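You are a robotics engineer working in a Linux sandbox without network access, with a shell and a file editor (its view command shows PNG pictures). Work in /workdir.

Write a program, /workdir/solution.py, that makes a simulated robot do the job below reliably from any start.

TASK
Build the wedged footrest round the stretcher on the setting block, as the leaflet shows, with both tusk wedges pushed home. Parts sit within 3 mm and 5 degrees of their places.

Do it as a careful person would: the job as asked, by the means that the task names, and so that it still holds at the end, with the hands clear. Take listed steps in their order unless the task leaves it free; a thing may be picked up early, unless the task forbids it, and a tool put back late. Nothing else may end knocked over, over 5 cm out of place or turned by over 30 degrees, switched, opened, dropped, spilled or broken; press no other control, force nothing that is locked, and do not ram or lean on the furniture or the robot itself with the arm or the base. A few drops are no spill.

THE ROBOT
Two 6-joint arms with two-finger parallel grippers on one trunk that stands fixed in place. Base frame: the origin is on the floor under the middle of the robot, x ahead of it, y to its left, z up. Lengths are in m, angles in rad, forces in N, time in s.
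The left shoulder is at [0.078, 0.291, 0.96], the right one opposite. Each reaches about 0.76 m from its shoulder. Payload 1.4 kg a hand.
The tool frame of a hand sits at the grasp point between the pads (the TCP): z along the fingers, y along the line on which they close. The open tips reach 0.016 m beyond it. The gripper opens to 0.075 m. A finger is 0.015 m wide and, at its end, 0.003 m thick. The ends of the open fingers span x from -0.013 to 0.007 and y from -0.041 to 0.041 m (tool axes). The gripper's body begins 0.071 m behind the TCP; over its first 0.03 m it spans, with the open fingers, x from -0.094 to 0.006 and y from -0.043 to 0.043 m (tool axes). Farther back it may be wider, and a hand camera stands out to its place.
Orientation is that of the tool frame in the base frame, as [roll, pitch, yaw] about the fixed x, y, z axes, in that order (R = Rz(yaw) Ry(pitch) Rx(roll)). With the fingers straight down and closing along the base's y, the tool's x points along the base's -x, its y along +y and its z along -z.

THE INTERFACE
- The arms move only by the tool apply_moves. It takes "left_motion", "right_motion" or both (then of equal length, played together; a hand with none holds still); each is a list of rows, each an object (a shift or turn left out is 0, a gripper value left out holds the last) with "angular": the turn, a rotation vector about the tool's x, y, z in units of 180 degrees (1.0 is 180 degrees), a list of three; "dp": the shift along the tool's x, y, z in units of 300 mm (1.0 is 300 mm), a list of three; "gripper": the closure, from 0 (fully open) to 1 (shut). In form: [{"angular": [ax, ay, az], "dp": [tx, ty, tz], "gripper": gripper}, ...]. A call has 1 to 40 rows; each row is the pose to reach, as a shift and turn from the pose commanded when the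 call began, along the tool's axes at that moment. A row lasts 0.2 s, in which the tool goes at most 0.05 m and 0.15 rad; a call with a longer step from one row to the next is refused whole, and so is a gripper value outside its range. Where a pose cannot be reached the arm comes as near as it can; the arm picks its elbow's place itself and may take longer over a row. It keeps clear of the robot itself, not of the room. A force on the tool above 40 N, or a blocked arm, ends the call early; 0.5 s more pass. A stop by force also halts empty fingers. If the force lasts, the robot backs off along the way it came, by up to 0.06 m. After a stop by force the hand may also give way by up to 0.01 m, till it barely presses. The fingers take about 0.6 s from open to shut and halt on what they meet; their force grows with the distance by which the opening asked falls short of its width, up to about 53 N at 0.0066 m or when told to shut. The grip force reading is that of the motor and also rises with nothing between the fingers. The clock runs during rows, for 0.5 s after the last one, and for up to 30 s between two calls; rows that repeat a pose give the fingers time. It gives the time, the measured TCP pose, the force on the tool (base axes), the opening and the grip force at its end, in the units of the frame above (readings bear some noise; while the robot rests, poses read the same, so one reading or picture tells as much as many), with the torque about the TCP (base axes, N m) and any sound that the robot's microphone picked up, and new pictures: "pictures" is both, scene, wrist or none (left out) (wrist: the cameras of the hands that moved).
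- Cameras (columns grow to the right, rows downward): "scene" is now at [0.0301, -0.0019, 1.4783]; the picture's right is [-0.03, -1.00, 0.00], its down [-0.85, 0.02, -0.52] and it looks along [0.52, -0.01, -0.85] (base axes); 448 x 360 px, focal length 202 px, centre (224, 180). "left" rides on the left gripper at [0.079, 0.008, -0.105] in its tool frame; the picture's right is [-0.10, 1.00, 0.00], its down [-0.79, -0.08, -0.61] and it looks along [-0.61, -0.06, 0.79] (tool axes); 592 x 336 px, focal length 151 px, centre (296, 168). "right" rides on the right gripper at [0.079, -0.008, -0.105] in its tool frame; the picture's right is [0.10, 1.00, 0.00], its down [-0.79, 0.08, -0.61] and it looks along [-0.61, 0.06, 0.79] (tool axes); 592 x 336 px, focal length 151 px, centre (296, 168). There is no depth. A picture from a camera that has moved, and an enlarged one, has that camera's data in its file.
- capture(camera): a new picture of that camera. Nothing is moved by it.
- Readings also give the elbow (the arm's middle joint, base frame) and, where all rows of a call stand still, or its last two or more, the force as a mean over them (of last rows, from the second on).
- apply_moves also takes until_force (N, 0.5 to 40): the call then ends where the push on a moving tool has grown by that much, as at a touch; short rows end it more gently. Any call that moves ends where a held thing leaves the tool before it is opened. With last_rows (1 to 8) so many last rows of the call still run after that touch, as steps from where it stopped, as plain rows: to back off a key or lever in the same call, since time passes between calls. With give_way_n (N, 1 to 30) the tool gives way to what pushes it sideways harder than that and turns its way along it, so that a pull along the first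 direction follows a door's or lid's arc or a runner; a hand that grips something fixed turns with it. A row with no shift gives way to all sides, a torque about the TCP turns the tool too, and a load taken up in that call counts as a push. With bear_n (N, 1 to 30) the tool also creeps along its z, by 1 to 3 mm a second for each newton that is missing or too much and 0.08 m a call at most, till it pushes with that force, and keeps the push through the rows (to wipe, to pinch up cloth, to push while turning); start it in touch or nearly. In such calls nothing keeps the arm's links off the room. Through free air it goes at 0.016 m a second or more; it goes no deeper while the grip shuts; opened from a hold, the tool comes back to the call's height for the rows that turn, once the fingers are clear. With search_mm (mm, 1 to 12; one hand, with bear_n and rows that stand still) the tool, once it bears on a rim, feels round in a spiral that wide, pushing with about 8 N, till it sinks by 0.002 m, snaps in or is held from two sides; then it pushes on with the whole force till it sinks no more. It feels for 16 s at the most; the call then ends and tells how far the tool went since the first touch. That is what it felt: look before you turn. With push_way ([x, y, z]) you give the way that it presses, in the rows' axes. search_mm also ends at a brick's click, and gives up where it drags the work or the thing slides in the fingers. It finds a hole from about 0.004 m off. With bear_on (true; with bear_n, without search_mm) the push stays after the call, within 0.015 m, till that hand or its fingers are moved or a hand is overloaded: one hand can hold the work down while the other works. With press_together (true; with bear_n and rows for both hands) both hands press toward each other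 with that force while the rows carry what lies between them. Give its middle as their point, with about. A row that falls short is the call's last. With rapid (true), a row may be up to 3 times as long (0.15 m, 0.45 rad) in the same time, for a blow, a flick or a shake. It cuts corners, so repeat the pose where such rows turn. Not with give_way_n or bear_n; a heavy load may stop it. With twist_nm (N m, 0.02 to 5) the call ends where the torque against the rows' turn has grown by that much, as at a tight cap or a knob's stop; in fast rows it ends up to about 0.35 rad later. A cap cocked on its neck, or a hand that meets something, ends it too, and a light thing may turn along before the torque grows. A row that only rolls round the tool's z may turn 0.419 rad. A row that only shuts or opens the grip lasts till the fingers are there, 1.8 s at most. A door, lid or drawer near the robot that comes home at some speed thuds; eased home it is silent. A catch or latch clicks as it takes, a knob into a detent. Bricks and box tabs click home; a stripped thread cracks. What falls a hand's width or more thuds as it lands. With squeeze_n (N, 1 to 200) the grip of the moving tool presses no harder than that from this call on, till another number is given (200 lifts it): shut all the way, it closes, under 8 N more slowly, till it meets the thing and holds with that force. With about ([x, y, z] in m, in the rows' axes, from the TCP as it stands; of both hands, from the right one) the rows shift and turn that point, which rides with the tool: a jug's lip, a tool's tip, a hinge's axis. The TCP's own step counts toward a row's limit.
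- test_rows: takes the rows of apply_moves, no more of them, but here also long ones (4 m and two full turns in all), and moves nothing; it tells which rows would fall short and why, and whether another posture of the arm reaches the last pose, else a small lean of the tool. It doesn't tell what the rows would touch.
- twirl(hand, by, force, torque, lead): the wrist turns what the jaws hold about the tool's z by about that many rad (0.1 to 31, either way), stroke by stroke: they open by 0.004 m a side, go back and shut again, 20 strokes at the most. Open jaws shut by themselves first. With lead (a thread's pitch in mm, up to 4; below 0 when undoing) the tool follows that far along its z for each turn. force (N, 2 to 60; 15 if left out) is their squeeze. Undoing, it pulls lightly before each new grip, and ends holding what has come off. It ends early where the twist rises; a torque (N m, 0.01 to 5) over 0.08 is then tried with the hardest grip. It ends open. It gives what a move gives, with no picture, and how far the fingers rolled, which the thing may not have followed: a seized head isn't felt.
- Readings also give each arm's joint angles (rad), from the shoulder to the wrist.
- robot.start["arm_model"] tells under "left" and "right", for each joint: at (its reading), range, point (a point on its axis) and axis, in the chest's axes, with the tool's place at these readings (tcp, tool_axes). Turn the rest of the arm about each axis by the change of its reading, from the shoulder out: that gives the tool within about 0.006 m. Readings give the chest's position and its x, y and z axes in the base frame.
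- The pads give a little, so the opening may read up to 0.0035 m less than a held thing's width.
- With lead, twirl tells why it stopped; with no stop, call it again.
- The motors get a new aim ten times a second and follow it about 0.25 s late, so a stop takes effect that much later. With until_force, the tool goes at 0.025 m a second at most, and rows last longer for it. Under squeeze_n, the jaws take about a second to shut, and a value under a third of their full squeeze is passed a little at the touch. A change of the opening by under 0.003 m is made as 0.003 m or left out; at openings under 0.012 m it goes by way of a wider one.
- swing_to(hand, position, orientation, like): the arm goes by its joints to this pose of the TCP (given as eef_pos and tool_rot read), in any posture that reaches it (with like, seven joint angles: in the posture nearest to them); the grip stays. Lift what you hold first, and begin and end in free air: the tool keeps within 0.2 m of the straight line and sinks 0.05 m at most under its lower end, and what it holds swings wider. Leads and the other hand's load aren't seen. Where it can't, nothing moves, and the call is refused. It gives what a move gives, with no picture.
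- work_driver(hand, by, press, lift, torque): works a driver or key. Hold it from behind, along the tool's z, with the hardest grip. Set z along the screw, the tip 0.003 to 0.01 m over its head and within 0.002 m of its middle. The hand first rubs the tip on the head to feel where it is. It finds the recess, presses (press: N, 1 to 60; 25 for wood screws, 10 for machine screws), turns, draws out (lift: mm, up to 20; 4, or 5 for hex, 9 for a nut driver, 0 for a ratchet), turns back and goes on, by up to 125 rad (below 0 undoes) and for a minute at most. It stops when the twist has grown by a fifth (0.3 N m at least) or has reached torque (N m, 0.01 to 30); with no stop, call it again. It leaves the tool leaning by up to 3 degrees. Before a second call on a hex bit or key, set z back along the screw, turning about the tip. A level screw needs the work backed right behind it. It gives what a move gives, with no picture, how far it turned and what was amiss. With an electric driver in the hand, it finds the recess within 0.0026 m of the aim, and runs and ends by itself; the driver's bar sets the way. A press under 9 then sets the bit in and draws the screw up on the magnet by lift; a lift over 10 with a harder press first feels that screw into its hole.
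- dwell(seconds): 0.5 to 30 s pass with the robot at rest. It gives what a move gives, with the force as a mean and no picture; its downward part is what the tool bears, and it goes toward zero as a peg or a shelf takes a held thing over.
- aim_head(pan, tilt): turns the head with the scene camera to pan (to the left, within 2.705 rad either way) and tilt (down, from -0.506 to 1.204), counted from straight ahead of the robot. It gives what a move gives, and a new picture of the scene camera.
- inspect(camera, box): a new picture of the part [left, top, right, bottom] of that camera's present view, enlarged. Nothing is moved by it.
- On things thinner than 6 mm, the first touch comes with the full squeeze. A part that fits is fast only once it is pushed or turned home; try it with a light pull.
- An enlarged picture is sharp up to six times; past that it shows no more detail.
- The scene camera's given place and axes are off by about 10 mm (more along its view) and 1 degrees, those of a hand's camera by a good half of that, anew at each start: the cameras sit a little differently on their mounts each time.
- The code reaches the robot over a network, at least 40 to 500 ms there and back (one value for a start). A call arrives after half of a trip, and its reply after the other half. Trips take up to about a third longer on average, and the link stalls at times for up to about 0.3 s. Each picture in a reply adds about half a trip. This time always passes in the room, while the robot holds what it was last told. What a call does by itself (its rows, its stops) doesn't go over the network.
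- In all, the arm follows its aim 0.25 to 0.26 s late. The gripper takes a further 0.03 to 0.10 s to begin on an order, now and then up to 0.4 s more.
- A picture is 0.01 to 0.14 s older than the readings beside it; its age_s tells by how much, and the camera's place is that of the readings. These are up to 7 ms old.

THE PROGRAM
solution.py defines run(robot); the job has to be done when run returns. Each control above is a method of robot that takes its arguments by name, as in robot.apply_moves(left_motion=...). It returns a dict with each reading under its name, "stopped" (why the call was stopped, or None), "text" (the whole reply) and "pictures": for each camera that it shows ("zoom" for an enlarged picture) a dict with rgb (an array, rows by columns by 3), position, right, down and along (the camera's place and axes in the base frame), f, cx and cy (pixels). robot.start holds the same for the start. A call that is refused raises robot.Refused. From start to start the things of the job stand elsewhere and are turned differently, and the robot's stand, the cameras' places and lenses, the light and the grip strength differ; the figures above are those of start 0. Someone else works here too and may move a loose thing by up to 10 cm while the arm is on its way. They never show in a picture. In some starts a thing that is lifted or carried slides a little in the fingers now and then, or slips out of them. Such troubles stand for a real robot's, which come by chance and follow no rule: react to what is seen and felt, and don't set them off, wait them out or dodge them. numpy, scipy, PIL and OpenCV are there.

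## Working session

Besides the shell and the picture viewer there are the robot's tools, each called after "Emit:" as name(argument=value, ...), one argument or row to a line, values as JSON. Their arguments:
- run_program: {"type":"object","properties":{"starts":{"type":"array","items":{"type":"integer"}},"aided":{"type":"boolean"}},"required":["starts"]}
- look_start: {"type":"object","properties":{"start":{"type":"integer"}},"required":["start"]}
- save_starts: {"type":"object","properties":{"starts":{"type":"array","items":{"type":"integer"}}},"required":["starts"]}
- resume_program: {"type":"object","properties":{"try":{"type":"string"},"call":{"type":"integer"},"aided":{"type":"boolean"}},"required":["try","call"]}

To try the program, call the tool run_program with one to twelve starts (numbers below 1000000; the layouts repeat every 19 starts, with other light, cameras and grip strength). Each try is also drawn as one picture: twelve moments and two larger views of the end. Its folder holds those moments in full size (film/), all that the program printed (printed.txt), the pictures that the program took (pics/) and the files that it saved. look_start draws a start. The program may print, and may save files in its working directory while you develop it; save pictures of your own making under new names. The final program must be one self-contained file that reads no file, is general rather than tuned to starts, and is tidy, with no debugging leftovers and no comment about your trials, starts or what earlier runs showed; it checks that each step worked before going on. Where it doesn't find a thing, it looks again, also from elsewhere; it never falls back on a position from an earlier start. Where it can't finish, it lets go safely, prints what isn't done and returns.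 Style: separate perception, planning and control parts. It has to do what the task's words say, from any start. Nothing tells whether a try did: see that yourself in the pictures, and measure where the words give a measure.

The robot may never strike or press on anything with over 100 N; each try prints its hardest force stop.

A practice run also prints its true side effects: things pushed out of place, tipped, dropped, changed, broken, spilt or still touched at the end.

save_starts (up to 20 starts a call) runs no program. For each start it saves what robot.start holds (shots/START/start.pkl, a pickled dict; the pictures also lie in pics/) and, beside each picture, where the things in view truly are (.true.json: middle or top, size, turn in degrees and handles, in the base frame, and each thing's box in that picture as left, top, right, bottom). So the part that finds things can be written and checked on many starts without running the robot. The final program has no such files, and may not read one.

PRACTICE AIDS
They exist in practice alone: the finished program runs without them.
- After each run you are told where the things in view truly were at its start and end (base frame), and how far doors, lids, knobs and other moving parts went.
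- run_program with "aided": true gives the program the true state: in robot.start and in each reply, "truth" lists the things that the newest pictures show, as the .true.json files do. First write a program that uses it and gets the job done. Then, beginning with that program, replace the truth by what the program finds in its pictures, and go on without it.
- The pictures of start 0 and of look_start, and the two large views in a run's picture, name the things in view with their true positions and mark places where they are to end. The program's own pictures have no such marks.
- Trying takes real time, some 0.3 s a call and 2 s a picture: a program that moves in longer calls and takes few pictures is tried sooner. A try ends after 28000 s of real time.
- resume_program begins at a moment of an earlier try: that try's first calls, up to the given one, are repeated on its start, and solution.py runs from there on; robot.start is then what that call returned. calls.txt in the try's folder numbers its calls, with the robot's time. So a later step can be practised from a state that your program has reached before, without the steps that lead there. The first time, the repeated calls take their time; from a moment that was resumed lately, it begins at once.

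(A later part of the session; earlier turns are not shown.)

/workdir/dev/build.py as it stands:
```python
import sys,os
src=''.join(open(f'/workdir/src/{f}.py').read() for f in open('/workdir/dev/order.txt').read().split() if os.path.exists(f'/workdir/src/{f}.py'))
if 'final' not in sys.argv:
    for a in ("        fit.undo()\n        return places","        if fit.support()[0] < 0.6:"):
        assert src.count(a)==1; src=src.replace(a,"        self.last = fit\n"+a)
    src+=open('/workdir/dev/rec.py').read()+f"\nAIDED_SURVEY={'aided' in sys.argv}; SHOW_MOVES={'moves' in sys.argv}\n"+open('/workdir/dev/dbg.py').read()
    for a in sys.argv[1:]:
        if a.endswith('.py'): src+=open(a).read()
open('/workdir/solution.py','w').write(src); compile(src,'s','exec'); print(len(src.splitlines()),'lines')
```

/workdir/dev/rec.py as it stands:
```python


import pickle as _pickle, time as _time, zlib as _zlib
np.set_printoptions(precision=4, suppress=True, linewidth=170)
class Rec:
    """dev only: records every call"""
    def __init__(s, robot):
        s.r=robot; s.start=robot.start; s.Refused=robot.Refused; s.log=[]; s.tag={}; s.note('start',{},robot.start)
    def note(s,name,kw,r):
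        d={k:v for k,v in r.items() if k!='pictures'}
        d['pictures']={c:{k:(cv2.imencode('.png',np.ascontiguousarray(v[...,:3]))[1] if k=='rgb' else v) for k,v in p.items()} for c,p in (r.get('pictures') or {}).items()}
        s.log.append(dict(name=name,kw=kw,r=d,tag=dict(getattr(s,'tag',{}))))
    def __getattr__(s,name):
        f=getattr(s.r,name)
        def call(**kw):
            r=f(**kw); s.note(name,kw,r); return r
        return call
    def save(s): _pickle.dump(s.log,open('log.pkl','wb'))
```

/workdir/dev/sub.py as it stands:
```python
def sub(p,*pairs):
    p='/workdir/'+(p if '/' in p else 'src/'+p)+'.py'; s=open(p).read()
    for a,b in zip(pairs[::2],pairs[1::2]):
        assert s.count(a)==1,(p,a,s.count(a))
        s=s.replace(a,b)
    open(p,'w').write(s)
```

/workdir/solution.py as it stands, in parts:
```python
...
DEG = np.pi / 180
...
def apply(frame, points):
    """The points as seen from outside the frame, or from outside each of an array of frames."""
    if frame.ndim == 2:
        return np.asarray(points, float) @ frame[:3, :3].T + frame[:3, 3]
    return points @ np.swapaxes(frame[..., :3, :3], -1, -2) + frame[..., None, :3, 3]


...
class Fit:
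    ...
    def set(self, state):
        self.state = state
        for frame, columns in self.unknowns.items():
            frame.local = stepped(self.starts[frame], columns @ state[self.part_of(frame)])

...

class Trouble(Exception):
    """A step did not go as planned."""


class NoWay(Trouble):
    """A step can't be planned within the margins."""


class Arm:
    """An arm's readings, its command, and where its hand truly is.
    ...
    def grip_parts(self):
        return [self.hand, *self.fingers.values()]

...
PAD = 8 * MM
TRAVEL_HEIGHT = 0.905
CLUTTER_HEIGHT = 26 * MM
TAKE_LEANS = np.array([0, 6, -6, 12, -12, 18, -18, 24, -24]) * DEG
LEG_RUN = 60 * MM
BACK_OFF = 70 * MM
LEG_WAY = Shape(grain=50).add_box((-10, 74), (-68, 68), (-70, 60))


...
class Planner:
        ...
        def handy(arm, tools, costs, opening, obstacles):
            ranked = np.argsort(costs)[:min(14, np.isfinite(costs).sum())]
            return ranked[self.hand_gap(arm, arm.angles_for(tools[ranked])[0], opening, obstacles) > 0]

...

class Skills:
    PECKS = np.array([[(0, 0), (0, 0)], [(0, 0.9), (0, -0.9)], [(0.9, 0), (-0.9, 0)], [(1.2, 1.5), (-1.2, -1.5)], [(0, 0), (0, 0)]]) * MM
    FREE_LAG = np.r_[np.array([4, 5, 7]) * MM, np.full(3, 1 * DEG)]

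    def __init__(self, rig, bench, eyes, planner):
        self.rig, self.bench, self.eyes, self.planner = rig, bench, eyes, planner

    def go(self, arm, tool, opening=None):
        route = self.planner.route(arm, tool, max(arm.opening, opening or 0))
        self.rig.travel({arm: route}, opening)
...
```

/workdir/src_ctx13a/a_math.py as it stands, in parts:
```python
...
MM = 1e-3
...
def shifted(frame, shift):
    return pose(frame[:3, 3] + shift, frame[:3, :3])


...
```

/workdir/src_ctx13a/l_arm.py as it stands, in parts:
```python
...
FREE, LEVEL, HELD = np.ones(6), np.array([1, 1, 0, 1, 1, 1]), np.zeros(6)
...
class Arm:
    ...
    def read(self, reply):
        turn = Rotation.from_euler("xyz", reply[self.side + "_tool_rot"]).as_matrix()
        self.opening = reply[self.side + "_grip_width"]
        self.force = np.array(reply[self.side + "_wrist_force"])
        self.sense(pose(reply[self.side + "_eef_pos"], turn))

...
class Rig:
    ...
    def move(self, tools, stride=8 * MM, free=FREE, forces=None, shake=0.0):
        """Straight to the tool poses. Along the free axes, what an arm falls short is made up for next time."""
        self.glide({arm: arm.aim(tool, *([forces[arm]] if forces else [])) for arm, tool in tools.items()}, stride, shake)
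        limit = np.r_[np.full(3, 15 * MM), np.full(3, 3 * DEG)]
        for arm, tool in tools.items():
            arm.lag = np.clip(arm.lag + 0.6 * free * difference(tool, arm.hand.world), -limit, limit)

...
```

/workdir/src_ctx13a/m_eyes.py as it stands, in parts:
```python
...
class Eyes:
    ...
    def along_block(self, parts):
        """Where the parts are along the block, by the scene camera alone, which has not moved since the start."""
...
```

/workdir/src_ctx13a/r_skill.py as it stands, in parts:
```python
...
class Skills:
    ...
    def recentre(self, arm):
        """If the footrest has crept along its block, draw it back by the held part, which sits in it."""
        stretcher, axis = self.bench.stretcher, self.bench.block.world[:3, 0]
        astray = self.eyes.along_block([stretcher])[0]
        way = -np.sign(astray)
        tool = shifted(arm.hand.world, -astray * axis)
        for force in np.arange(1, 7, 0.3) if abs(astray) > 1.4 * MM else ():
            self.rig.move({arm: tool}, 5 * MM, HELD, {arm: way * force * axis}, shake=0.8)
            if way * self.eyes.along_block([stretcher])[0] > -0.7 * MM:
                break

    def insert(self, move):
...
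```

```bash
cd /workdir; python3 - <<'E'
exec(open('dev/sub.py').read())
sub('r_skill','''        way = -np.sign(astray)
        tool = shifted(arm.hand.world, -astray * axis)
        for force in np.arange(1, 7, 0.3) if abs(astray) > 1.4 * MM else ():
            self.rig.move({arm: tool}, 5 * MM, HELD, {arm: way * force * axis}, shake=0.8)
            if way * self.eyes.along_block([stretcher])[0] > -0.7 * MM:
                break
''','''        for bearable in (1.1 * MM, 1.4 * MM):
            way, tool = -np.sign(astray), shifted(arm.hand.world, -astray * axis)
            for force in np.arange(1, 7, 0.3) if abs(astray) > bearable else ():
                self.rig.move({arm: tool}, 5 * MM, HELD, {arm: way * force * axis}, shake=0.8)
                astray = self.eyes.along_block([stretcher])[0]
                if way * astray > -0.7 * MM:
                    break
''')
E
python3 dev/build.py; grep -B7 -A9 "^Trouble" runs/037_start163/dbg.txt | cut -c1-200; echo; grep -B6 -A14 "^Trouble" runs/037_start164/dbg.txt | cut -c1-200
```

```text
2734 lines
[386] look r hand[ 0.3  0.1  0.1  0.1  0.  -0. ] str:0.97/132 peg:1.00/68 leg:0.97/317 rai:0.99/364 tre:1.00/56 leg:0.98/324 rai:0.97/529 peg:1.00/55 wed:1.00/12 wed:1.00/18 |   (2.4s)
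[402] opening 0.016300000000000002 [0.0166]
[409] look r hand[ 0.4 -0.4  0.2 -0.   0.1 -0.1] str:0.99/154 peg:1.00/72 leg:0.99/366 rai:0.98/309 tre:1.00/89 leg:0.96/356 rai:0.96/521 tre:1.00/15 peg:1.00/9 peg:1.00/8 peg:0.98/45 peg:1.00/8 wed:1
[409] FITTED peg 1 1 [ 0.   0.1 -0.1] 0.3 719s 
[409] plan peg [387.  47. 766.] ('left', array([-1., -2., 22.]), 'tilt', 19, 'yaw', -31, -16, 'lean', 0, 1, 'drop', 0) (0.4s)
[414] look l hand[ 0.3  0.2 -0.1  0.2  0.  -0. ] str:0.98/47 peg:1.00/182 leg:0.99/47 rai:0.92/146 leg:0.98/154 rai:0.99/81 peg:1.00/10 peg:1.00/9 peg:1.00/9 wed:1.00/9 |   (0.9s)
[417] look l hand[-0.2  0.3  0.7  0.1  0.1  0. ] str:0.99/69 peg:0.97/344 leg:0.97/22 rai:0.98/102 leg:0.96/146 rai:0.67/3 peg:1.00/49 peg:1.00/48 peg:1.00/13 |   (1.8s)
Trouble: the fingers do not get down to the peg
[422] >> take_stock
[422] >> retire left
[423] opening 0.027999999999999997 [0.0277]
[427] >> retire right
[436] map None
[436] found s(508,39,-91) p(387,25,-91) t(521,424,-1) t(473,322,170)
[436] plan peg [388.  47. 766.] ('left', array([-1., -3., 22.]), 'tilt', 19, 'yaw', -16, -16, 'lean', 0, 1, 'drop', 0) (0.3s)
[439] look l hand[0.6 0.1 0.1 0.  0.  0. ] str:1.00/25 peg:0.92/234 leg:1.00/40 rai:0.99/100 leg:0.98/103 peg:0.94/12 peg:1.00/11 peg:1.00/11 wed:1.00/5 |   (1.6s)
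[442] look l hand[-0.4  0.3  0.   0.2  0.2 -0. ] str:0.94/47 peg:0.95/403 leg:1.00/36 rai:1.00/8 leg:1.00/79 peg:1.00/51 peg:0.99/49 peg:1.00/16 |   (1.5s)

[339] look r hand[-0.2 -0.   0.1 -0.  -0.1 -0. ] str:0.99/201 peg:1.00/92 leg:0.97/257 rai:0.97/258 tre:1.00/24 leg:0.94/489 rai:1.00/213 tre:0.86/22 peg:1.00/8 peg:1.00/5 wed:1.00/11 wed:1.00/75 |   
[339] FITTED rail 0 1 [-0.   0.  -0.1] 0.5 680s 
[339] plan rail [468. -37. 756.] ('right', array([16.,  0.,  9.]), 'tilt', 30, 'yaw', 88, 90, 'lean', 0, 1, 'drop', 0) (0.3s)
[342] look r hand[ 0.6 -0.3 -0.8 -0.1  0.  -0.1] str:0.85/89 peg:0.99/183 leg:0.95/128 rai:0.98/69 tre:0.98/36 leg:0.83/139 rai:1.00/85 tre:1.00/36 peg:1.00/9 peg:1.00/8 peg:1.00/11 peg:1.00/14 |   (0
[345] look r hand[ 0.3 -0.1 -0.3 -0.1 -0.   0. ] peg:1.00/138 leg:0.89/19 tre:1.00/20 leg:0.99/92 rai:0.92/93 tre:1.00/15 peg:0.71/10 peg:1.00/9 peg:1.00/13 |   (1.1s)
[350] opening 0 [0.0112]
Trouble: stopped in row 5 (right hand): the held thing left the tool; the commanded pose is now the measured one
[352] >> take_stock
[352] >> retire left
[352] >> retire right
[353] opening 0 [0.0]
[369] map None
[369] >> seek rail
[369] contest rail 26 [642.22   0.99] kind 1 [462. -27. 749.] tilt 89 (4s)
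[373] look l hand[ 0.5  0.3  0.5  0.3 -0.2 -0. ] str:0.96/65 peg:0.94/51 leg:0.95/64 rai:0.86/62 tre:1.00/67 leg:0.90/69 tre:1.00/78 peg:1.00/8 wed:1.00/9 |   (0.8s)
[377] contest rail 25 [861.69   0.97] kind 1 [464. -26. 746.] tilt 89 (4s)
   sought rail tumbled True None [[462, -18, 746, -90.0, 90], [604, 0, 844, -90.0, 0]]
[377] >> stand_up   
[380] look l hand[-0.   0.5 -0.9  0.1 -0.   0.1] str:0.98/83 peg:0.99/128 leg:0.92/216 rai:0.98/110 leg:0.93/67 rai:0.99/121 peg:1.00/7 peg:1.00/11 peg:1.00/8 peg:1.00/7 wed:1.00/19 | rai[ 0.1 -0.8  1
[383] look l hand[-0.6  0.6 -0.3  0.  -0.  -0. ] str:0.85/13 peg:0.99/126 leg:0.96/133 leg:1.00/15 rai:0.98/143 peg:1.00/12 peg:1.00/21 peg:1.00/15 peg:1.00/8 |   (0.8s)
[390] opening 0 [0.0312]
```

```bash
cd /workdir; cp -r src src_ctx13b; python3 dev/build.py final; python3 - <<'E'
import ast,re,collections
s=open('/workdir/solution.py').read(); t=ast.parse(s)
words=collections.Counter(re.findall(r'[A-Za-z_]\w*',s))
names=set()
for n in ast.walk(t):
    if isinstance(n,(ast.FunctionDef,ast.ClassDef)): names.add(n.name)
    if isinstance(n,ast.Name) and isinstance(n.ctx,ast.Store): names.add(n.id)
    if isinstance(n,ast.Attribute) and isinstance(n.ctx,ast.Store): names.add(n.attr)
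    if isinstance(n,ast.alias): names.add(n.asname or n.name)
    if isinstance(n,ast.arg): names.add(n.arg)
print('once only:',[n for n in names if words[n]==1])
for f in ast.walk(t):
    if isinstance(f,ast.FunctionDef):
        st={n.id for n in ast.walk(f) if isinstance(n,ast.Name) and isinstance(n.ctx,ast.Store)}|{a.arg for a in f.args.args}
        ld={n.id for n in ast.walk(f) if isinstance(n,ast.Name) and isinstance(n.ctx,ast.Load)}
        u=st-ld-{'_','self'}
        if u: print(f.name,u)
attrs={n.attr for n in ast.walk(t) if isinstance(n,ast.Attribute) and isinstance(n.ctx,ast.Store)}-{n.attr for n in ast.walk(t) if isinstance(n,ast.Attribute) and isinstance(n.ctx,ast.Load)}
print('attrs never read',attrs); print(max(map(len,s.splitlines())),sum(len(l)>130 for l in s.splitlines()))
E
grep -n "truth\|open(\|print(\|imwrite\|pickle\|# [a-z]" solution.py | head -20; cat src/a_math.py | head -40; cat src/c_parts.py src/c_hand.py
```

```text
2623 lines
once only: ['from_reading', 'run']
attrs never read {'force'}
137 5
2601:                print("Trouble:", trouble)
2612:        print("Not done. Parts not in their places: " + ", ".join(left) if left else "The footrest is built.")
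2621:        print("Trouble:", trouble)
"""Builds the wedged footrest round the stretcher on the setting block.

The file has four parts: geometry, perception (shapes fitted to picture edges), control (the
soft arms) and planning (grasps, ways and the steps of the leaflet).
"""
import contextlib
import functools
import itertools

import cv2
import numpy as np
from scipy.spatial import ConvexHull
from scipy.spatial.transform import Rotation

# ======================================================================================
# Geometry
# ======================================================================================

MM = 1e-3
DEG = np.pi / 180
X, Y, Z = np.eye(3)


def rotation(vector):
    return cv2.Rodrigues(np.asarray(vector, float))[0]


def rotation_vector(matrix):
    skew = np.array([matrix[2, 1] - matrix[1, 2], matrix[0, 2] - matrix[2, 0], matrix[1, 0] - matrix[0, 1]]) / 2
    sine, cosine = np.linalg.norm(skew), (np.trace(matrix) - 1) / 2
    if cosine > -0.9:
        return skew * (np.arctan2(sine, cosine) / sine if sine > 1e-12 else 1.0)
    return cv2.Rodrigues(np.array(matrix))[0].ravel()


def pose(position=(0, 0, 0), turn=np.eye(3)):
    result = np.eye(4)
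    result[:3, :3], result[:3, 3] = turn, position
    return result



TABLE = 0.74


class Kind:
    """A sort of part: its shape, the turns after which it looks the same, and how the fingers take it.

    They close along the axis across, on the given width, from a gap to either side, with their pads
    at one of the holds. It goes into its seat from above and must find an opening at each of the heights
    called gates. If the hand has no room down there, it lets go at one of the heights called drops.
    """

    def __init__(self, name, shape, weight, across, width, holds=(), gates=(0,), drops=(0,), turns=2, flips=False, gap=7):
        self.name, self.shape, self.weight, self.across, self.turns = name, shape, weight, across, turns
        self.width, self.holds, self.gates, self.gap = width * MM, np.array(holds) * MM, np.array(gates) * MM, gap * MM
        self.drops, self.opening, self.lies_at = np.array(drops) * MM, self.width + 2 * self.gap, TABLE - shape.low[2]
        self.symmetries = np.array([pose(turn=rotation(2 * np.pi * step / turns * Z) @ rotation(flip * np.pi * X))
                                    for flip in range(1 + flips) for step in range(turns)])
        self.proper, self.axes, self.fallen = self, np.eye(4), []

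    def may_fall(self, up, across, width, holds):
        """Add a way in which it may come to lie, as a kind of its own with axes of its own."""
        axes = np.array([np.cross(unit(across), unit(up)), unit(across), unit(up)]).T
        holds = [hold @ axes + rise * Z for rise in (0, 2) for hold in np.array(holds)]
        kind = Kind(self.name, self.shape.turned(axes), self.weight, Y, width, holds, turns=1, gap=6)
        kind.proper, kind.axes = self, pose(turn=axes)
        self.fallen.append(kind)


def leg_shape():
    shape = Shape()
    radius = (42.5 ** 2 + 25.6 ** 2) / (2 * 25.6)
    arch = [(radius * np.sin(angle), -34.3 - radius + radius * np.cos(angle))
            for angle in np.linspace(0, np.arcsin(42.5 / radius), 9)]
    notch = [(59.5, 60), (58.8, 59.2), (58.8, 44), (45.9, 44), (45.9, 59.2), (45.2, 60)]
    shape.add_plate(mirrored(arch + [(68, -60), (68, 60)] + notch), (Y, Z, X), 10)
    shape.add_plate(rectangle((-21.2, 21.2), (-10.6, 9.2)), (Y, Z, X), 10, hole=True)
    for side in (1, -1):
        shape.add_plate(circle((0, side * 35), 5.6), (X, Y, Z), 60, hole=True, faces=(1,))
        for ys, zs in (((43, 68), (-60, 44)), ((59.2, 68), (44, 60)), ((21.5, 44), (-38, 44))):
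            shape.add_box((-10, 10), side * np.array(ys), zs)
    return shape.add_box((-10, 10), (-45.5, 45.5), (9.5, 60)).add_box((-10, 10), (-39, 39), (-33, -11.5))


def stretcher_shape():
    shape = Shape()
    tenon = [(90, -28), (90, -20), (141, -20), (142, -19), (142, 19), (141, 20), (90, 20), (90, 28)]
    shape.add_plate(mirrored(tenon), (X, Y, Z), 9)
    for side in (1, -1):
        shape.add_plate(rectangle((side * 108.8, side * 123.5), (-6.8, 6.8)), (X, Y, Z), 9, hole=True, faces=(1,))
    shape.add_box((-90, 90), (-28, 28), (-9, 9)).add_box((-142, 142), (-19.5, 19.5), (-9, 9))
    return shape


def rail_shape():
    shape = Shape()
    notch = [(88.4, -16), (89.4, -15), (89.4, 0), (110.8, 0), (110.8, -15), (111.8, -16)]
    shape.add_plate(mirrored(notch + [(130, -16), (130, 16)]), (X, Z, Y), 6)
    for xs, zs in (((-130, 130), (0, 16)), ((-88, 88), (-16, 0)), ((112, 130), (-16, 0)), ((-130, -112), (-16, 0))):
        shape.add_box(xs, (-6, 6), zs)
    return shape


def board_shape(length, width, holes=()):
    shape = Shape()
    shape.add_plate(rectangle((-length / 2, length / 2), (-width / 2, width / 2)), (X, Y, Z), 9)
    for hole in holes:
        shape.add_plate(circle((hole, 0), 5.4), (X, Y, Z), 9, hole=True)
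    return shape.add_box((-length / 2, length / 2), (-width / 2, width / 2), (-9, 9))


def wedge_shape():
    """Its straight face, which belongs against the leg, looks along -x."""
    return Shape(grain=5).add_convex([(x, y, z) for x, z in ((-8, 32), (8, 32), (-8, -32), (1, -32)) for y in (-6, 6)])


def peg_shape():
    rings = ((3.8, -20), (4.9, -18.9), (4.9, 18.9), (3.8, 20))
    return Shape(grain=5).add_convex([(x, y, z) for radius, z in rings for x, y in circle((0, 0), radius, 16)], 0.6)


STRETCHER = Kind("stretcher", stretcher_shape(), 1.2, Y, 56, [(0, 0, 6)])
STRETCHER.lies_at += 50 * MM
LEG = Kind("leg", leg_shape(), 1.4, X, 20, [(0, y, 38) for y in (0, -12, 12, -24, 24)])
RAIL = Kind("rail", rail_shape(), 0.45, Y, 12, [(x, 0, 2) for x in (0, -20, 20, -40, 40, -60, 60, -78, 78, -118, 118)], gates=(32, 16))
TREAD = Kind("tread", board_shape(280, 58, (-100, 100)), 1.4, Y, 58, [(x, 0, 3) for x in (0, -20, 20, -40, 40, -60, 60)],
             gates=(18,), flips=True, gap=5)
HOLDER = Kind("peg holder", board_shape(271, 48), 1.3, Y, 48, [(x, 0, 3) for x in (0, -44, 44, -88, 88)])
WEDGE = Kind("wedge", wedge_shape(), 0.06, Y, 12, [(x, 0, z) for z in (24, 28) for x in (0, 2, 4, 6)], gates=(33,),
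             drops=(0, 5, 10, 17), turns=1, gap=6)
PEG = Kind("peg", peg_shape(), 0.02, Y, 10, [(0, 0, 14)], gates=(22,), turns=24, flips=True, gap=6)
LEG.may_fall(X, Z, 25, [(1, y, -23) for y in (7, -7)])
RAIL.may_fall(Y, Z, 32, [(x, 3.5, 0) for x in (60, -60, 78, -78, 40, -40)])
RAIL.may_fall(-Z, Y, 12, [(x, 0, -2) for x in (60, -60, 78, -78, 40, -40)])
PEG.may_fall(X, Y, 10, [(4.5, 0, z) for z in (-13, 13)])
WEDGE.may_fall(X, Y, 12, [(1.5, 0, -20)])
WEDGE.may_fall((-64, 0, 7), Y, 12, [(-7.3, 0, -20)])
WEDGE.may_fall(Y, (64, 0, -3.5), 11, [(-2.8, 3.5, -20)])
WEDGE.may_fall(-Y, (64, 0, -3.5), 11, [(-2.8, -3.5, -20)])
BLOCK = Shape().add_box((-46, 46), (-36, 36), (-59, -4))

IN_HOLDER = {PEG: [pose((x * MM, 0, 17 * MM)) for x in (-66, -22, 22, 66)],
             WEDGE: [upright((x * MM, 0, 28 * MM), yaw) @ pose(2.8 * MM * X) for yaw in (0, np.pi) for x in (-111.5, 111.5)]}


def place_of(kind, end=0, side=0):
    """Where a part belongs, in the stretcher's axes: at which end, and to which side."""
    along, across, up = {LEG: (100, 0, 1), WEDGE: (118, 0, 6.5), RAIL: (0, 52.5, 45),
                         PEG: (100, 35, 59), TREAD: (0, 35, 70)}[kind]
    return upright(np.array([end * along, side * across, up]) * MM, np.pi if end < 0 else 0)


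SIGNS = (1, -1)
SEATS = [*((LEG, end, 0) for end in SIGNS), *((WEDGE, end, 0) for end in SIGNS), *((RAIL, 0, side) for side in SIGNS),
         *((PEG, end, side) for side in SIGNS for end in SIGNS), *((TREAD, 0, side) for side in SIGNS)]


def finger_shape(side):
    """A finger in the tool's axes, its pad at y = 0; its outline serves to find how the camera sits."""
    shape, flip = Shape(grain=6), np.array([1, side, 1])
    shape.add_edge(flip * (6.8, 2.0, 11), flip * (7.45, 5.6, -11), X, X)
    shape.add_edge(flip * (8.1, 6.2, -16), flip * (8.5, 18.65, -46), X, X)
    shape.add_edge(flip * (-8.0, -0.15, 14), flip * (-38, 1.05, -20), -side * Y, -side * Y)
    shape.add_edge(flip * (5.8, 0, 15.2), flip * (-4.5, 0, 15.7), -side * Y, -side * Y)
    waist = [(7.4, 1, -14), (7.4, 5.8, -14), (-35, 1, -14), (-35, 5.8, -14)]
    shape.add_solid(flip * np.array([(6, 0.2, 16), (-5.5, 0.2, 16), (6, 2, 16), (-5.5, 2, 16), *waist]))
    shape.grain = 10 * MM
    shape.add_solid(flip * np.array([*waist, (8.5, 3, -54), (8.5, 22, -54), (-84, 3, -54), (-84, 22, -54)]))
    return shape.add_box((-94, 9), (0, side * 25), (-54, -71))


FINGERS = {side: finger_shape(side) for side in (1, -1)}
PALM = Shape(grain=14).add_box((-94, 8), (-48, 48), (-101, -60)).add_box((-74, -14), (-30, 30), (-101, -200))
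CAMERA = Shape(grain=12).add_box((-14, 14), (-14, 14), (-24, 3))
UPPER_ARM = Shape(grain=30).add_box((-42, 42), (-42, 42), (-20, 300))
FOREARM = Shape(grain=25).add_box((-45, 45), (-35, 35), (0, 280))
WRIST = Shape(grain=20).add_box((-50, 50), (-38, 38), (-30, 108))
TRUNK = Shape(grain=100).add_box((-100, 70), (-240, 240), (700, 1550))
TRUNK.add_solid([(x, y, z) for x, z in ((-100, 700), (172, 700), (172, 859), (154, 877), (-100, 877)) for y in (-450, 450)])
```

```bash
cd /workdir; grep -n "from_reading" -B1 -A4 src/*.py; grep -n "\.force\b" src/*.py dev/dbg.py dev/rec.py; awk 'length>130{print FILENAME":"FNR": "$0}' src/[abdeklmprs]_*.py src/c_parts.py src/c_hand.py; grep -n "^# [A-Z]" solution.py; sed -n 1,16p src/b_shape.py | head -12; tail -5 src/b_shape.py
```

```text
src/k_kin.py-87-
src/k_kin.py:88:    def from_reading(self, reading):
src/k_kin.py-89-        return self.zeros + self.signs * np.array(reading)[self.READINGS]
src/l_arm.py:57:        self.force = np.array(reply[self.side + "_wrist_force"])
src/p_plan.py:159:             give = next((index for index in (handy(arm, gives, give_costs, kind.width + 6 * MM, others) if len(take_options) else ())
src/p_plan.py:342:         costs = np.repeat(25 * off_centre + np.abs(np.arctan2(-grips[:, 2, 0], -grips[:, 2, 2]) - 10 * DEG), len(proper.symmetries))
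src/r_skill.py:8:     PECKS = np.array([[(0, 0), (0, 0)], [(0, 0.9), (0, -0.9)], [(0.9, 0), (-0.9, 0)], [(1.2, 1.5), (-1.2, -1.5)], [(0, 0), (0, 0)]]) * MM
src/r_skill.py:262:                     points = np.vstack([apply(thing.world, thing.shape.skin) for thing in (arm.held, arm.camera, *arm.grip_parts())])
src/c_parts.py:86: RAIL = Kind("rail", rail_shape(), 0.45, Y, 12, [(x, 0, 2) for x in (0, -20, 20, -40, 40, -60, 60, -78, 78, -118, 118)], gates=(32, 16))
16:# Geometry
102:# Perception: the shapes of things
340:# Perception: fitting shapes to the edges in pictures
698:# Perception: a map of the table
931:# Control: the arms' kinematics
1020:# Control: the soft arms
1274:# Perception: looking at the bench
1553:# Planning: grips and ways
1983:# Control: taking, carrying and seating parts
2437:# Planning: the steps of the leaflet


# ======================================================================================
# Perception: the shapes of things
# ======================================================================================

CREASE, OUTLINE_ONLY, RIM = 0, 1, 2


class Shape:
    """Points along a thing's edges with the two faces that meet there, and convex solids that fill it.



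def mirrored(half):
    """A whole outline from its right half, given from the bottom upward."""
    return half + [(-u, v) for u, v in reversed(half) if u != 0]
```

```bash
cd /workdir; grep -ln "from_reading" dev/*.py | head; python3 - <<'E'
exec(open('dev/sub.py').read())
sub('k_kin','''

    def from_reading(self, reading):
        return self.zeros + self.signs * np.array(reading)[self.READINGS]
''','\n')
sub('l_arm','''        self.force = np.array(reply[self.side + "_wrist_force"])
''','','''class Trouble(Exception):
    """A step did not go as planned."""


class NoWay(Trouble):
    """A step can't be planned within the margins."""


''','')
sub('a_math','''The file has four parts: geometry, perception (shapes fitted to picture edges), control (the
soft arms) and planning (grasps, ways and the steps of the leaflet).
''','''The file has four parts: geometry, perception (shapes fitted to picture edges), control (the
soft arms and what the hands do) and planning (grasps, ways and the steps of the leaflet).
''','''import Rotation

''','''import Rotation


class Trouble(Exception):
    """A step did not go as planned."""


class NoWay(Trouble):
    """A step can't be planned within the margins."""


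''')
sub('p_plan','''TRAVEL_HEIGHT = 0.905
''','','''LEG_RUN = 60 * MM
BACK_OFF = 70 * MM
''','','''            give = next((index for index in (handy(arm, gives, give_costs, kind.width + 6 * MM, others) if len(take_options) else ())
''','''            give_options = handy(arm, gives, give_costs, kind.width + 6 * MM, others) if len(take_options) else ()
            give = next((index for index in give_options
''','''        costs = np.repeat(25 * off_centre + np.abs(np.arctan2(-grips[:, 2, 0], -grips[:, 2, 2]) - 10 * DEG), len(proper.symmetries))
''','''        tilts = np.arctan2(-grips[:, 2, 0], -grips[:, 2, 2])
        costs = np.repeat(25 * off_centre + np.abs(tilts - 10 * DEG), len(proper.symmetries))
''')
sub('r_skill','''class Skills:
''','''TRAVEL_HEIGHT = 0.905
LEG_RUN = 60 * MM
BACK_OFF = 70 * MM


class Skills:
''','''[(0.9, 0), (-0.9, 0)], [(1.2''','''[(0.9, 0), (-0.9, 0)],
                      [(1.2''','''                    points = np.vstack([apply(thing.world, thing.shape.skin) for thing in (arm.held, arm.camera, *arm.grip_parts())])
''','''                    sinking = (arm.held, arm.camera, *arm.grip_parts())
                    points = np.vstack([apply(thing.world, thing.shape.skin) for thing in sinking])
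''')
sub('c_parts',''' -118, 118)], gates=(32, 16))''',''' -118, 118)],
            gates=(32, 16))''','''


TABLE = 0.74''','''

TABLE = 0.74''') if open('src/c_parts.py').read().startswith('\n\n\n') else sub('c_parts',''' -118, 118)], gates=(32, 16))''',''' -118, 118)],
            gates=(32, 16))''')
open('dev/order.txt','w').write('a_math b_shape c_parts c_hand d_fit e_survey m_eyes k_kin l_arm r_skill p_plan s_job\n')
E
python3 dev/build.py; python3 dev/t42.py 1 0 1; python3 dev/build.py final; python3 -c "
import solution"; python3 -m pycodestyle --max-line-length=130 solution.py 2>&1 | head; grep -n "^# [A-Z]" solution.py; python3 - <<'E'
import re
s=open('/workdir/solution.py').read(); print(len(re.findall(r'\n\n\n\n',s)))
E
cat src/d_fit.py | sed -n 1,400p | grep -n '"""' | cut -c1-170
```

```text
dev/t44.py
dev/t6.py
2738 lines
[0] >> shift wedge 
   SHIFT wedge right lean 0 [ 0.  0. 40.] [ 19.8 222.1   0. ]
layout 1 real 0 lL10 lR10 wR40 wL-0 rR30 rR20 pR20 pL10 pR10 pL20 tL20 tL10 6s
2627 lines
python3.13: No module named pycodestyle
25:# Geometry
111:# Perception: the shapes of things
350:# Perception: fitting shapes to the edges in pictures
708:# Perception: a map of the table
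941:# Perception: looking at the bench
1220:# Control: the arms' kinematics
1306:# Control: the soft arms
1551:# Control: taking, carrying and seating parts
2012:# Planning: grips and ways
2441:# Planning: the steps of the leaflet
0
8:    """A pose that may ride on another frame and may carry a shape."""
18:        """Ride on another frame from now on, staying where it is."""
33:    """It is doubted if it may not be where it is thought to be, and tumbled if it rests in no orderly way."""
40:        """Take on the axes of another way to lie, staying where it is."""
51:    """A frame's uncertainty, as columns of steps: mm along and degrees about the given axes."""
58:    """The spread of a part that may be off in every way, by so many mm at its ends. A peg's spin doesn't show."""
65:    """Which of the points the thing's solids hide from the eye."""
83:    """About how far each point is from the nearest of the things, up to far."""
100:    """The shift along the way after which the points first meet the table or one of the things."""
111:    """A picture with the frame of the camera that took it."""
129:        """How many pixels count as one: close by, they are finer than the shapes are known."""
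140:        """For each direction, how near each pixel lies to a sharp edge that runs that way."""
157:        """The thing's edge points that show here, about pitch pixels apart, as rows of Shape.samples."""
182:    """Some edge points of one thing in one view, and the picture's edges found near them."""
200:        """How the pixels move with each unknown."""
213:        """How near the points come to edges of their own direction, after each of the steps."""
222:        """Find the strongest steps in tone across each edge point, within reach pixels."""
242:        """For each point: how far off the matching edge lies, and the weight of that match."""
250:    """Moves the unknown frames, each within its spread, until the things' edges lie on the pictures' edges."""
284:        """A wide search for these frames: draw many poses, keep those that meet most edges, and narrow down."""
328:        """Begin anew with the frame a stride off to each side, for as long as that leads to a plainly better fit."""
344:        """The share of edge points that lie on a picture's edge, and how many points there are.
347:        """
356:        """About how many more edge points lie on a picture's edge than don't."""
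```

Emit:
run_program(
  starts=[165,166,167,168,169,170,171,172],
)

```text
start 165: the program ran to its end; ended at 1180 s after 757 calls; force stops 0; side effects: none; picture: runs/038_start165/film.png
truly, at the start (base frame, m): leg board middle [0.423, 0.247, 0.8], turned -76.0 degrees; tusk wedge middle [0.335, 0.138, 0.777], turned -70.0 degrees; notched rail middle [0.415, -0.243, 0.756], turned -8.0 degrees; tread board middle [0.446, 0.322, 0.749], turned 0.0 degrees; leg board middle [0.555, -0.164, 0.8], turned -74.0 degrees; tusk wedge middle [0.412, -0.073, 0.777], turned -70.0 degrees; notched rail middle [0.495, -0.322, 0.756], turned 180.0 degrees; tread board middle [0.453, 0.441, 0.749], turned -9.0 degrees; walnut peg middle [0.349, 0.097, 0.766], turned -70.0 degrees; walnut peg middle [0.365, 0.056, 0.766], turned -70.0 degrees; walnut peg middle [0.38, 0.014, 0.766], turned -70.0 degrees; walnut peg middle [0.395, -0.027, 0.766], turned -70.0 degrees; star knob middle [0.396, -0.51, 0.752], turned 90.0 degrees; peg holder middle [0.372, 0.035, 0.749], turned -70.0 degrees; tenoned stretcher middle [0.501, 0.05, 0.799], turned -90.0 degrees; star knob middle [0.476, -0.51, 0.752], turned 90.0 degrees
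truly, at the end (base frame, m): leg board middle [0.5, 0.151, 0.8], turned -90.0 degrees; tusk wedge middle [0.502, -0.067, 0.805], turned -90.0 degrees; notched rail middle [0.448, 0.05, 0.844], turned 90.0 degrees; tread board middle [0.466, 0.05, 0.869], turned -90.0 degrees; leg board middle [0.501, -0.049, 0.8], turned -90.0 degrees; tusk wedge middle [0.5, 0.169, 0.805], turned 90.0 degrees; notched rail middle [0.552, 0.051, 0.844], turned -90.0 degrees; tread board middle [0.535, 0.05, 0.869], turned -89.0 degrees; walnut peg middle [0.465, 0.15, 0.858], turned -43.0 degrees; walnut peg middle [0.534, 0.151, 0.858], turned -88.0 degrees; walnut peg middle [0.536, -0.049, 0.858], turned -33.0 degrees; walnut peg middle [0.466, -0.05, 0.858], turned -169.0 degrees; star knob middle [0.396, -0.51, 0.752], turned 90.0 degrees; seat slat middle [0.449, -0.583, 0.75], turned 1.0 degrees; seat slat middle [0.446, -0.654, 0.75], turned 0.0 degrees; star knob middle [0.476, -0.51, 0.752], turned 90.0 degrees
The footrest is built.

start 166: the program ran to its end; ended at 1226 s after 649 calls; force stops 0; side effects: none; picture: runs/038_start166/film.png
truly, at the start (base frame, m): leg board middle [0.599, 0.147, 0.8], turned -84.0 degrees; tusk wedge middle [0.348, 0.065, 0.777], turned -91.0 degrees; notched rail middle [0.454, 0.012, 0.756], turned 95.0 degrees; tread board middle [0.449, 0.229, 0.749], turned 3.0 degrees; leg board middle [0.508, -0.287, 0.8], turned -57.0 degrees; tusk wedge middle [0.342, -0.159, 0.777], turned -91.0 degrees; notched rail middle [0.509, -0.391, 0.756], turned 1.0 degrees; tread board middle [0.484, 0.32, 0.749], turned -5.0 degrees; walnut peg middle [0.347, 0.022, 0.766], turned -91.0 degrees; walnut peg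 middle [0.346, -0.022, 0.766], turned -91.0 degrees; walnut peg middle [0.345, -0.066, 0.766], turned -91.0 degrees; walnut peg middle [0.343, -0.11, 0.766], turned -91.0 degrees; peg holder middle [0.345, -0.044, 0.749], turned -91.0 degrees; tenoned stretcher middle [0.551, -0.05, 0.799], turned -90.0 degrees
truly, at the end (base frame, m): leg board middle [0.552, 0.05, 0.8], turned -91.0 degrees; tusk wedge middle [0.553, 0.068, 0.805], turned 89.0 degrees; notched rail middle [0.499, -0.05, 0.844], turned 89.0 degrees; tread board middle [0.587, -0.051, 0.869], turned 89.0 degrees; leg board middle [0.55, -0.15, 0.8], turned -91.0 degrees; tusk wedge middle [0.55, -0.168, 0.805], turned -91.0 degrees; notched rail middle [0.603, -0.051, 0.844], turned 89.0 degrees; tread board middle [0.517, -0.051, 0.869], turned -91.0 degrees; walnut peg middle [0.515, -0.15, 0.858], turned -57.0 degrees; walnut peg middle [0.518, 0.05, 0.858], turned -125.0 degrees; walnut peg middle [0.588, 0.049, 0.858], turned -35.0 degrees; walnut peg middle [0.585, -0.151, 0.858], turned -146.0 degrees; star knob middle [0.446, -0.61, 0.752], turned 90.0 degrees; seat slat middle [0.499, -0.683, 0.75], turned 1.0 degrees; star knob middle [0.526, -0.61, 0.752], turned 90.0 degrees
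The footrest is built.

start 167: the program ran to its end; ended at 928 s after 612 calls; force stops 0; side effects: none; picture: runs/038_start167/film.png
truly, at the start (base frame, m): leg board middle [0.519, 0.177, 0.8], turned -89.0 degrees; tusk wedge middle [0.332, 0.007, 0.777], turned -91.0 degrees; notched rail middle [0.35, -0.447, 0.756], turned -18.0 degrees; tread board middle [0.381, 0.265, 0.749], turned -175.0 degrees; leg board middle [0.464, -0.257, 0.8], turned -84.0 degrees; tusk wedge middle [0.328, -0.217, 0.777], turned -91.0 degrees; notched rail middle [0.431, -0.331, 0.756], turned -12.0 degrees; tread board middle [0.436, 0.366, 0.749], turned -5.0 degrees; walnut peg middle [0.331, -0.036, 0.766], turned -91.0 degrees; walnut peg middle [0.331, -0.08, 0.766], turned -91.0 degrees; walnut peg middle [0.33, -0.124, 0.766], turned -91.0 degrees; walnut peg middle [0.329, -0.168, 0.766], turned -91.0 degrees; peg holder middle [0.33, -0.102, 0.749], turned -91.0 degrees; tenoned stretcher middle [0.451, -0.05, 0.799], turned -90.0 degrees
truly, at the end (base frame, m): leg board middle [0.451, 0.051, 0.8], turned -90.0 degrees; tusk wedge middle [0.451, 0.069, 0.805], turned 90.0 degrees; notched rail middle [0.399, -0.049, 0.844], turned 90.0 degrees; tread board middle [0.417, -0.05, 0.869], turned 90.0 degrees; leg board middle [0.452, -0.149, 0.8], turned -90.0 degrees; tusk wedge middle [0.452, -0.167, 0.805], turned -90.0 degrees; notched rail middle [0.503, -0.049, 0.844], turned 90.0 degrees; tread board middle [0.486, -0.05, 0.869], turned -90.0 degrees; walnut peg middle [0.416, 0.051, 0.858], turned -79.0 degrees; walnut peg middle [0.486, 0.051, 0.858], turned -146.0 degrees; walnut peg middle [0.487, -0.149, 0.858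], turned -78.0 degrees; walnut peg middle [0.417, -0.149, 0.858], turned 179.0 degrees; star knob middle [0.346, -0.61, 0.752], turned 90.0 degrees; seat slat middle [0.399, -0.683, 0.75], turned 1.0 degrees; star knob middle [0.426, -0.61, 0.752], turned 90.0 degrees; seat slat middle [0.396, -0.754, 0.75], turned 0.0 degrees
The footrest is built.

start 168: the program ran to its end; ended at 1030 s after 612 calls; force stops 0; side effects: none; picture: runs/038_start168/film.png
truly, at the start (base frame, m): leg board middle [0.453, 0.077, 0.8], turned -96.0 degrees; tusk wedge middle [0.322, 0.099, 0.777], turned -85.0 degrees; notched rail middle [0.474, -0.415, 0.756], turned -2.0 degrees; tread board middle [0.377, 0.181, 0.749], turned -2.0 degrees; leg board middle [0.338, -0.304, 0.8], turned -73.0 degrees; tusk wedge middle [0.341, -0.124, 0.777], turned -85.0 degrees; notched rail middle [0.406, -0.225, 0.756], turned 12.0 degrees; tread board middle [0.378, 0.268, 0.749], turned -2.0 degrees; walnut peg middle [0.326, 0.056, 0.766], turned -85.0 degrees; walnut peg middle [0.329, 0.013, 0.766], turned -85.0 degrees; walnut peg middle [0.333, -0.031, 0.766], turned -85.0 degrees; walnut peg middle [0.337, -0.075, 0.766], turned -85.0 degrees; tenoned stretcher middle [0.451, -0.1, 0.799], turned -90.0 degrees; peg holder middle [0.331, -0.009, 0.749], turned -85.0 degrees
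truly, at the end (base frame, m): leg board middle [0.45, 0.001, 0.8], turned -90.0 degrees; tusk wedge middle [0.45, 0.019, 0.805], turned 90.0 degrees; notched rail middle [0.503, -0.099, 0.844], turned 90.0 degrees; tread board middle [0.486, -0.099, 0.869], turned 90.0 degrees; leg board middle [0.451, -0.199, 0.8], turned -90.0 degrees; tusk wedge middle [0.451, -0.217, 0.805], turned -90.0 degrees; notched rail middle [0.399, -0.1, 0.844], turned 90.0 degrees; tread board middle [0.415, -0.1, 0.869], turned -90.0 degrees; walnut peg middle [0.486, -0.199, 0.858], turned 178.0 degrees; walnut peg middle [0.416, -0.199, 0.858], turned 124.0 degrees; walnut peg middle [0.415, 0.001, 0.858], turned 11.0 degrees; walnut peg middle [0.485, 0.001, 0.858], turned -36.0 degrees; star knob middle [0.346, -0.66, 0.752], turned 90.0 degrees; star knob middle [0.426, -0.66, 0.752], turned 90.0 degrees; seat slat middle [0.399, -0.733, 0.75], turned 1.0 degrees; seat slat middle [0.396, -0.804, 0.75], turned 0.0 degrees
The footrest is built.

start 169: the program ran to its end; ended at 1412 s after 826 calls; force stops 0; side effects: none; picture: runs/038_start169/film.png
truly, at the start (base frame, m): leg board middle [0.553, 0.275, 0.8], turned -85.0 degrees; tusk wedge middle [0.361, 0.276, 0.777], turned -94.0 degrees; notched rail middle [0.536, -0.221, 0.756], turned 180.0 degrees; tread board middle [0.532, 0.389, 0.749], turned 15.0 degrees; leg board middle [0.618, -0.077, 0.8], turned -98.0 degrees; tusk wedge middle [0.347, 0.052, 0.777], turned -94.0 degrees; notched rail middle [0.5, -0.364, 0.756], turned 11.0 degrees; tread board middle [0.505, 0.529, 0.749], turned -5.0 degrees; walnut peg middle [0.359, 0.232, 0.766], turned -94.0 degrees; walnut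 peg middle [0.356, 0.189, 0.766], turned -94.0 degrees; walnut peg middle [0.353, 0.145, 0.766], turned -94.0 degrees; walnut peg middle [0.35, 0.101, 0.766], turned -94.0 degrees; peg holder middle [0.354, 0.167, 0.749], turned -94.0 degrees; tenoned stretcher middle [0.551, 0.1, 0.799], turned -90.0 degrees
truly, at the end (base frame, m): leg board middle [0.551, 0.2, 0.8], turned -90.0 degrees; tusk wedge middle [0.552, 0.218, 0.805], turned 90.0 degrees; notched rail middle [0.604, 0.1, 0.844], turned 90.0 degrees; tread board middle [0.517, 0.1, 0.869], turned -90.0 degrees; leg board middle [0.552, 0.001, 0.8], turned -90.0 degrees; tusk wedge middle [0.552, -0.017, 0.805], turned -90.0 degrees; notched rail middle [0.5, 0.1, 0.844], turned 90.0 degrees; tread board middle [0.586, 0.1, 0.869], turned -90.0 degrees; walnut peg middle [0.516, 0.2, 0.858], turned -123.0 degrees; walnut peg middle [0.517, 0.001, 0.858], turned -146.0 degrees; walnut peg middle [0.587, 0.0, 0.858], turned 170.0 degrees; walnut peg middle [0.586, 0.2, 0.858], turned 11.0 degrees; star knob middle [0.446, -0.46, 0.752], turned 90.0 degrees; seat slat middle [0.496, -0.604, 0.75], turned 0.0 degrees; seat slat middle [0.499, -0.533, 0.75], turned 1.0 degrees
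The footrest is built.

start 170: the program ran to its end; ended at 780 s after 509 calls; force stops 0; side effects: none; picture: runs/038_start170/film.png
truly, at the start (base frame, m): leg board middle [0.513, 0.176, 0.8], turned -95.0 degrees; tusk wedge middle [0.216, -0.008, 0.777], turned -87.0 degrees; notched rail middle [0.382, -0.307, 0.756], turned 6.0 degrees; tread board middle [0.398, 0.266, 0.749], turned 3.0 degrees; leg board middle [0.466, -0.206, 0.8], turned -54.0 degrees; tusk wedge middle [0.227, -0.232, 0.777], turned -87.0 degrees; notched rail middle [0.329, -0.364, 0.756], turned 176.0 degrees; tread board middle [0.322, 0.363, 0.749], turned 175.0 degrees; walnut peg middle [0.218, -0.051, 0.766], turned -87.0 degrees; walnut peg middle [0.22, -0.095, 0.766], turned -87.0 degrees; walnut peg middle [0.223, -0.139, 0.766], turned -87.0 degrees; walnut peg middle [0.225, -0.183, 0.766], turned -87.0 degrees; tenoned stretcher middle [0.401, 0.0, 0.799], turned -90.0 degrees; peg holder middle [0.221, -0.117, 0.749], turned -87.0 degrees; leaflet middle [0.647, -0.217, 0.873], turned -89.0 degrees
truly, at the end (base frame, m): leg board middle [0.401, 0.1, 0.8], turned -90.0 degrees; tusk wedge middle [0.401, 0.118, 0.805], turned 90.0 degrees; notched rail middle [0.348, 0.0, 0.844], turned 90.0 degrees; tread board middle [0.435, -0.001, 0.869], turned -90.0 degrees; leg board middle [0.4, -0.1, 0.8], turned -90.0 degrees; tusk wedge middle [0.4, -0.118, 0.805], turned -90.0 degrees; notched rail middle [0.453, 0.0, 0.844], turned -91.0 degrees; tread board middle [0.365, 0.0, 0.869], turned 89.0 degrees; walnut peg middle [0.436, 0.099, 0.858], turned -42.0 degrees; walnut peg middle [0.366, 0.1, 0.858], turned -90.0 degrees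; walnut peg middle [0.435, -0.1, 0.858], turned -146.0 degrees; walnut peg middle [0.364, -0.1, 0.858], turned -169.0 degrees; star knob middle [0.296, -0.56, 0.752], turned 90.0 degrees; seat slat middle [0.349, -0.633, 0.75], turned 1.0 degrees; star knob middle [0.376, -0.56, 0.752], turned 90.0 degrees; seat slat middle [0.346, -0.704, 0.75], turned 0.0 degrees
The footrest is built.

start 171: the program ran to its end; ended at 1080 s after 742 calls; force stops 0; side effects: none; picture: runs/038_start171/film.png
truly, at the start (base frame, m): leg board middle [0.512, 0.18, 0.8], turned -86.0 degrees; tusk wedge middle [0.395, 0.027, 0.777], turned -81.0 degrees; notched rail middle [0.507, -0.302, 0.756], turned 4.0 degrees; tread board middle [0.503, 0.277, 0.749], turned -5.0 degrees; leg board middle [0.6, -0.232, 0.8], turned -74.0 degrees; tusk wedge middle [0.43, -0.194, 0.777], turned -81.0 degrees; notched rail middle [0.499, -0.423, 0.756], turned 148.0 degrees; tread board middle [0.491, 0.414, 0.749], turned -4.0 degrees; walnut peg middle [0.401, -0.015, 0.766], turned -81.0 degrees; walnut peg middle [0.409, -0.059, 0.766], turned -81.0 degrees; walnut peg middle [0.416, -0.102, 0.766], turned -81.0 degrees; walnut peg middle [0.423, -0.145, 0.766], turned -81.0 degrees; peg holder middle [0.412, -0.08, 0.749], turned -81.0 degrees; tenoned stretcher middle [0.551, 0.0, 0.799], turned -90.0 degrees
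truly, at the end (base frame, m): leg board middle [0.552, 0.1, 0.8], turned -91.0 degrees; tusk wedge middle [0.552, 0.118, 0.805], turned 89.0 degrees; notched rail middle [0.499, 0.0, 0.844], turned 89.0 degrees; tread board middle [0.515, 0.0, 0.869], turned -91.0 degrees; leg board middle [0.55, -0.1, 0.8], turned -91.0 degrees; tusk wedge middle [0.55, -0.118, 0.805], turned -91.0 degrees; notched rail middle [0.603, -0.001, 0.844], turned -91.0 degrees; tread board middle [0.586, -0.001, 0.869], turned -91.0 degrees; walnut peg middle [0.515, -0.1, 0.858], turned -125.0 degrees; walnut peg middle [0.587, 0.1, 0.858], turned -44.0 degrees; walnut peg middle [0.517, 0.1, 0.858], turned -58.0 degrees; walnut peg middle [0.585, -0.1, 0.858], turned -11.0 degrees; star knob middle [0.446, -0.56, 0.752], turned 90.0 degrees; seat slat middle [0.499, -0.633, 0.75], turned 1.0 degrees; star knob middle [0.526, -0.56, 0.752], turned 90.0 degrees
The footrest is built.

start 172: the program ran to its end; ended at 1124 s after 633 calls; force stops 0; side effects: none; picture: runs/038_start172/film.png
truly, at the start (base frame, m): leg board middle [0.429, 0.239, 0.8], turned -106.0 degrees; tusk wedge middle [0.338, 0.046, 0.777], turned -95.0 degrees; notched rail middle [0.359, -0.359, 0.756], turned 162.0 degrees; tread board middle [0.41, 0.337, 0.749], turned -3.0 degrees; leg board middle [0.473, -0.19, 0.8], turned -69.0 degrees; tusk wedge middle [0.32, -0.177, 0.777], turned -95.0 degrees; notched rail middle [0.344, -0.264, 0.756], turned 8.0 degrees; tread board middle [0.375, 0.437, 0.749], turned 8.0 degrees; walnut peg middle [0.335, 0.003, 0.766], turned -95.0 degrees; walnut peg middle [0.331, -0.041, 0.766], turned -95.0 degrees; walnut peg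 middle [0.327, -0.085, 0.766], turned -95.0 degrees; walnut peg middle [0.324, -0.129, 0.766], turned -95.0 degrees; peg holder middle [0.329, -0.063, 0.749], turned -95.0 degrees; tenoned stretcher middle [0.451, 0.05, 0.799], turned -90.0 degrees
truly, at the end (base frame, m): leg board middle [0.452, 0.149, 0.8], turned -91.0 degrees; tusk wedge middle [0.452, 0.167, 0.805], turned 89.0 degrees; notched rail middle [0.503, 0.049, 0.844], turned -91.0 degrees; tread board middle [0.486, 0.048, 0.869], turned -91.0 degrees; leg board middle [0.449, -0.051, 0.8], turned -91.0 degrees; tusk wedge middle [0.45, -0.069, 0.805], turned -91.0 degrees; notched rail middle [0.399, 0.05, 0.844], turned 89.0 degrees; tread board middle [0.416, 0.05, 0.869], turned -91.0 degrees; walnut peg middle [0.487, 0.149, 0.858], turned 11.0 degrees; walnut peg middle [0.417, 0.15, 0.858], turned -78.0 degrees; walnut peg middle [0.484, -0.051, 0.858], turned -56.0 degrees; walnut peg middle [0.414, -0.05, 0.858], turned -46.0 degrees; star knob middle [0.346, -0.51, 0.752], turned 90.0 degrees; seat slat middle [0.399, -0.583, 0.75], turned 1.0 degrees; seat slat middle [0.396, -0.654, 0.75], turned 0.0 degrees; star knob middle [0.426, -0.51, 0.752], turned 90.0 degrees
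The footrest is built.
```

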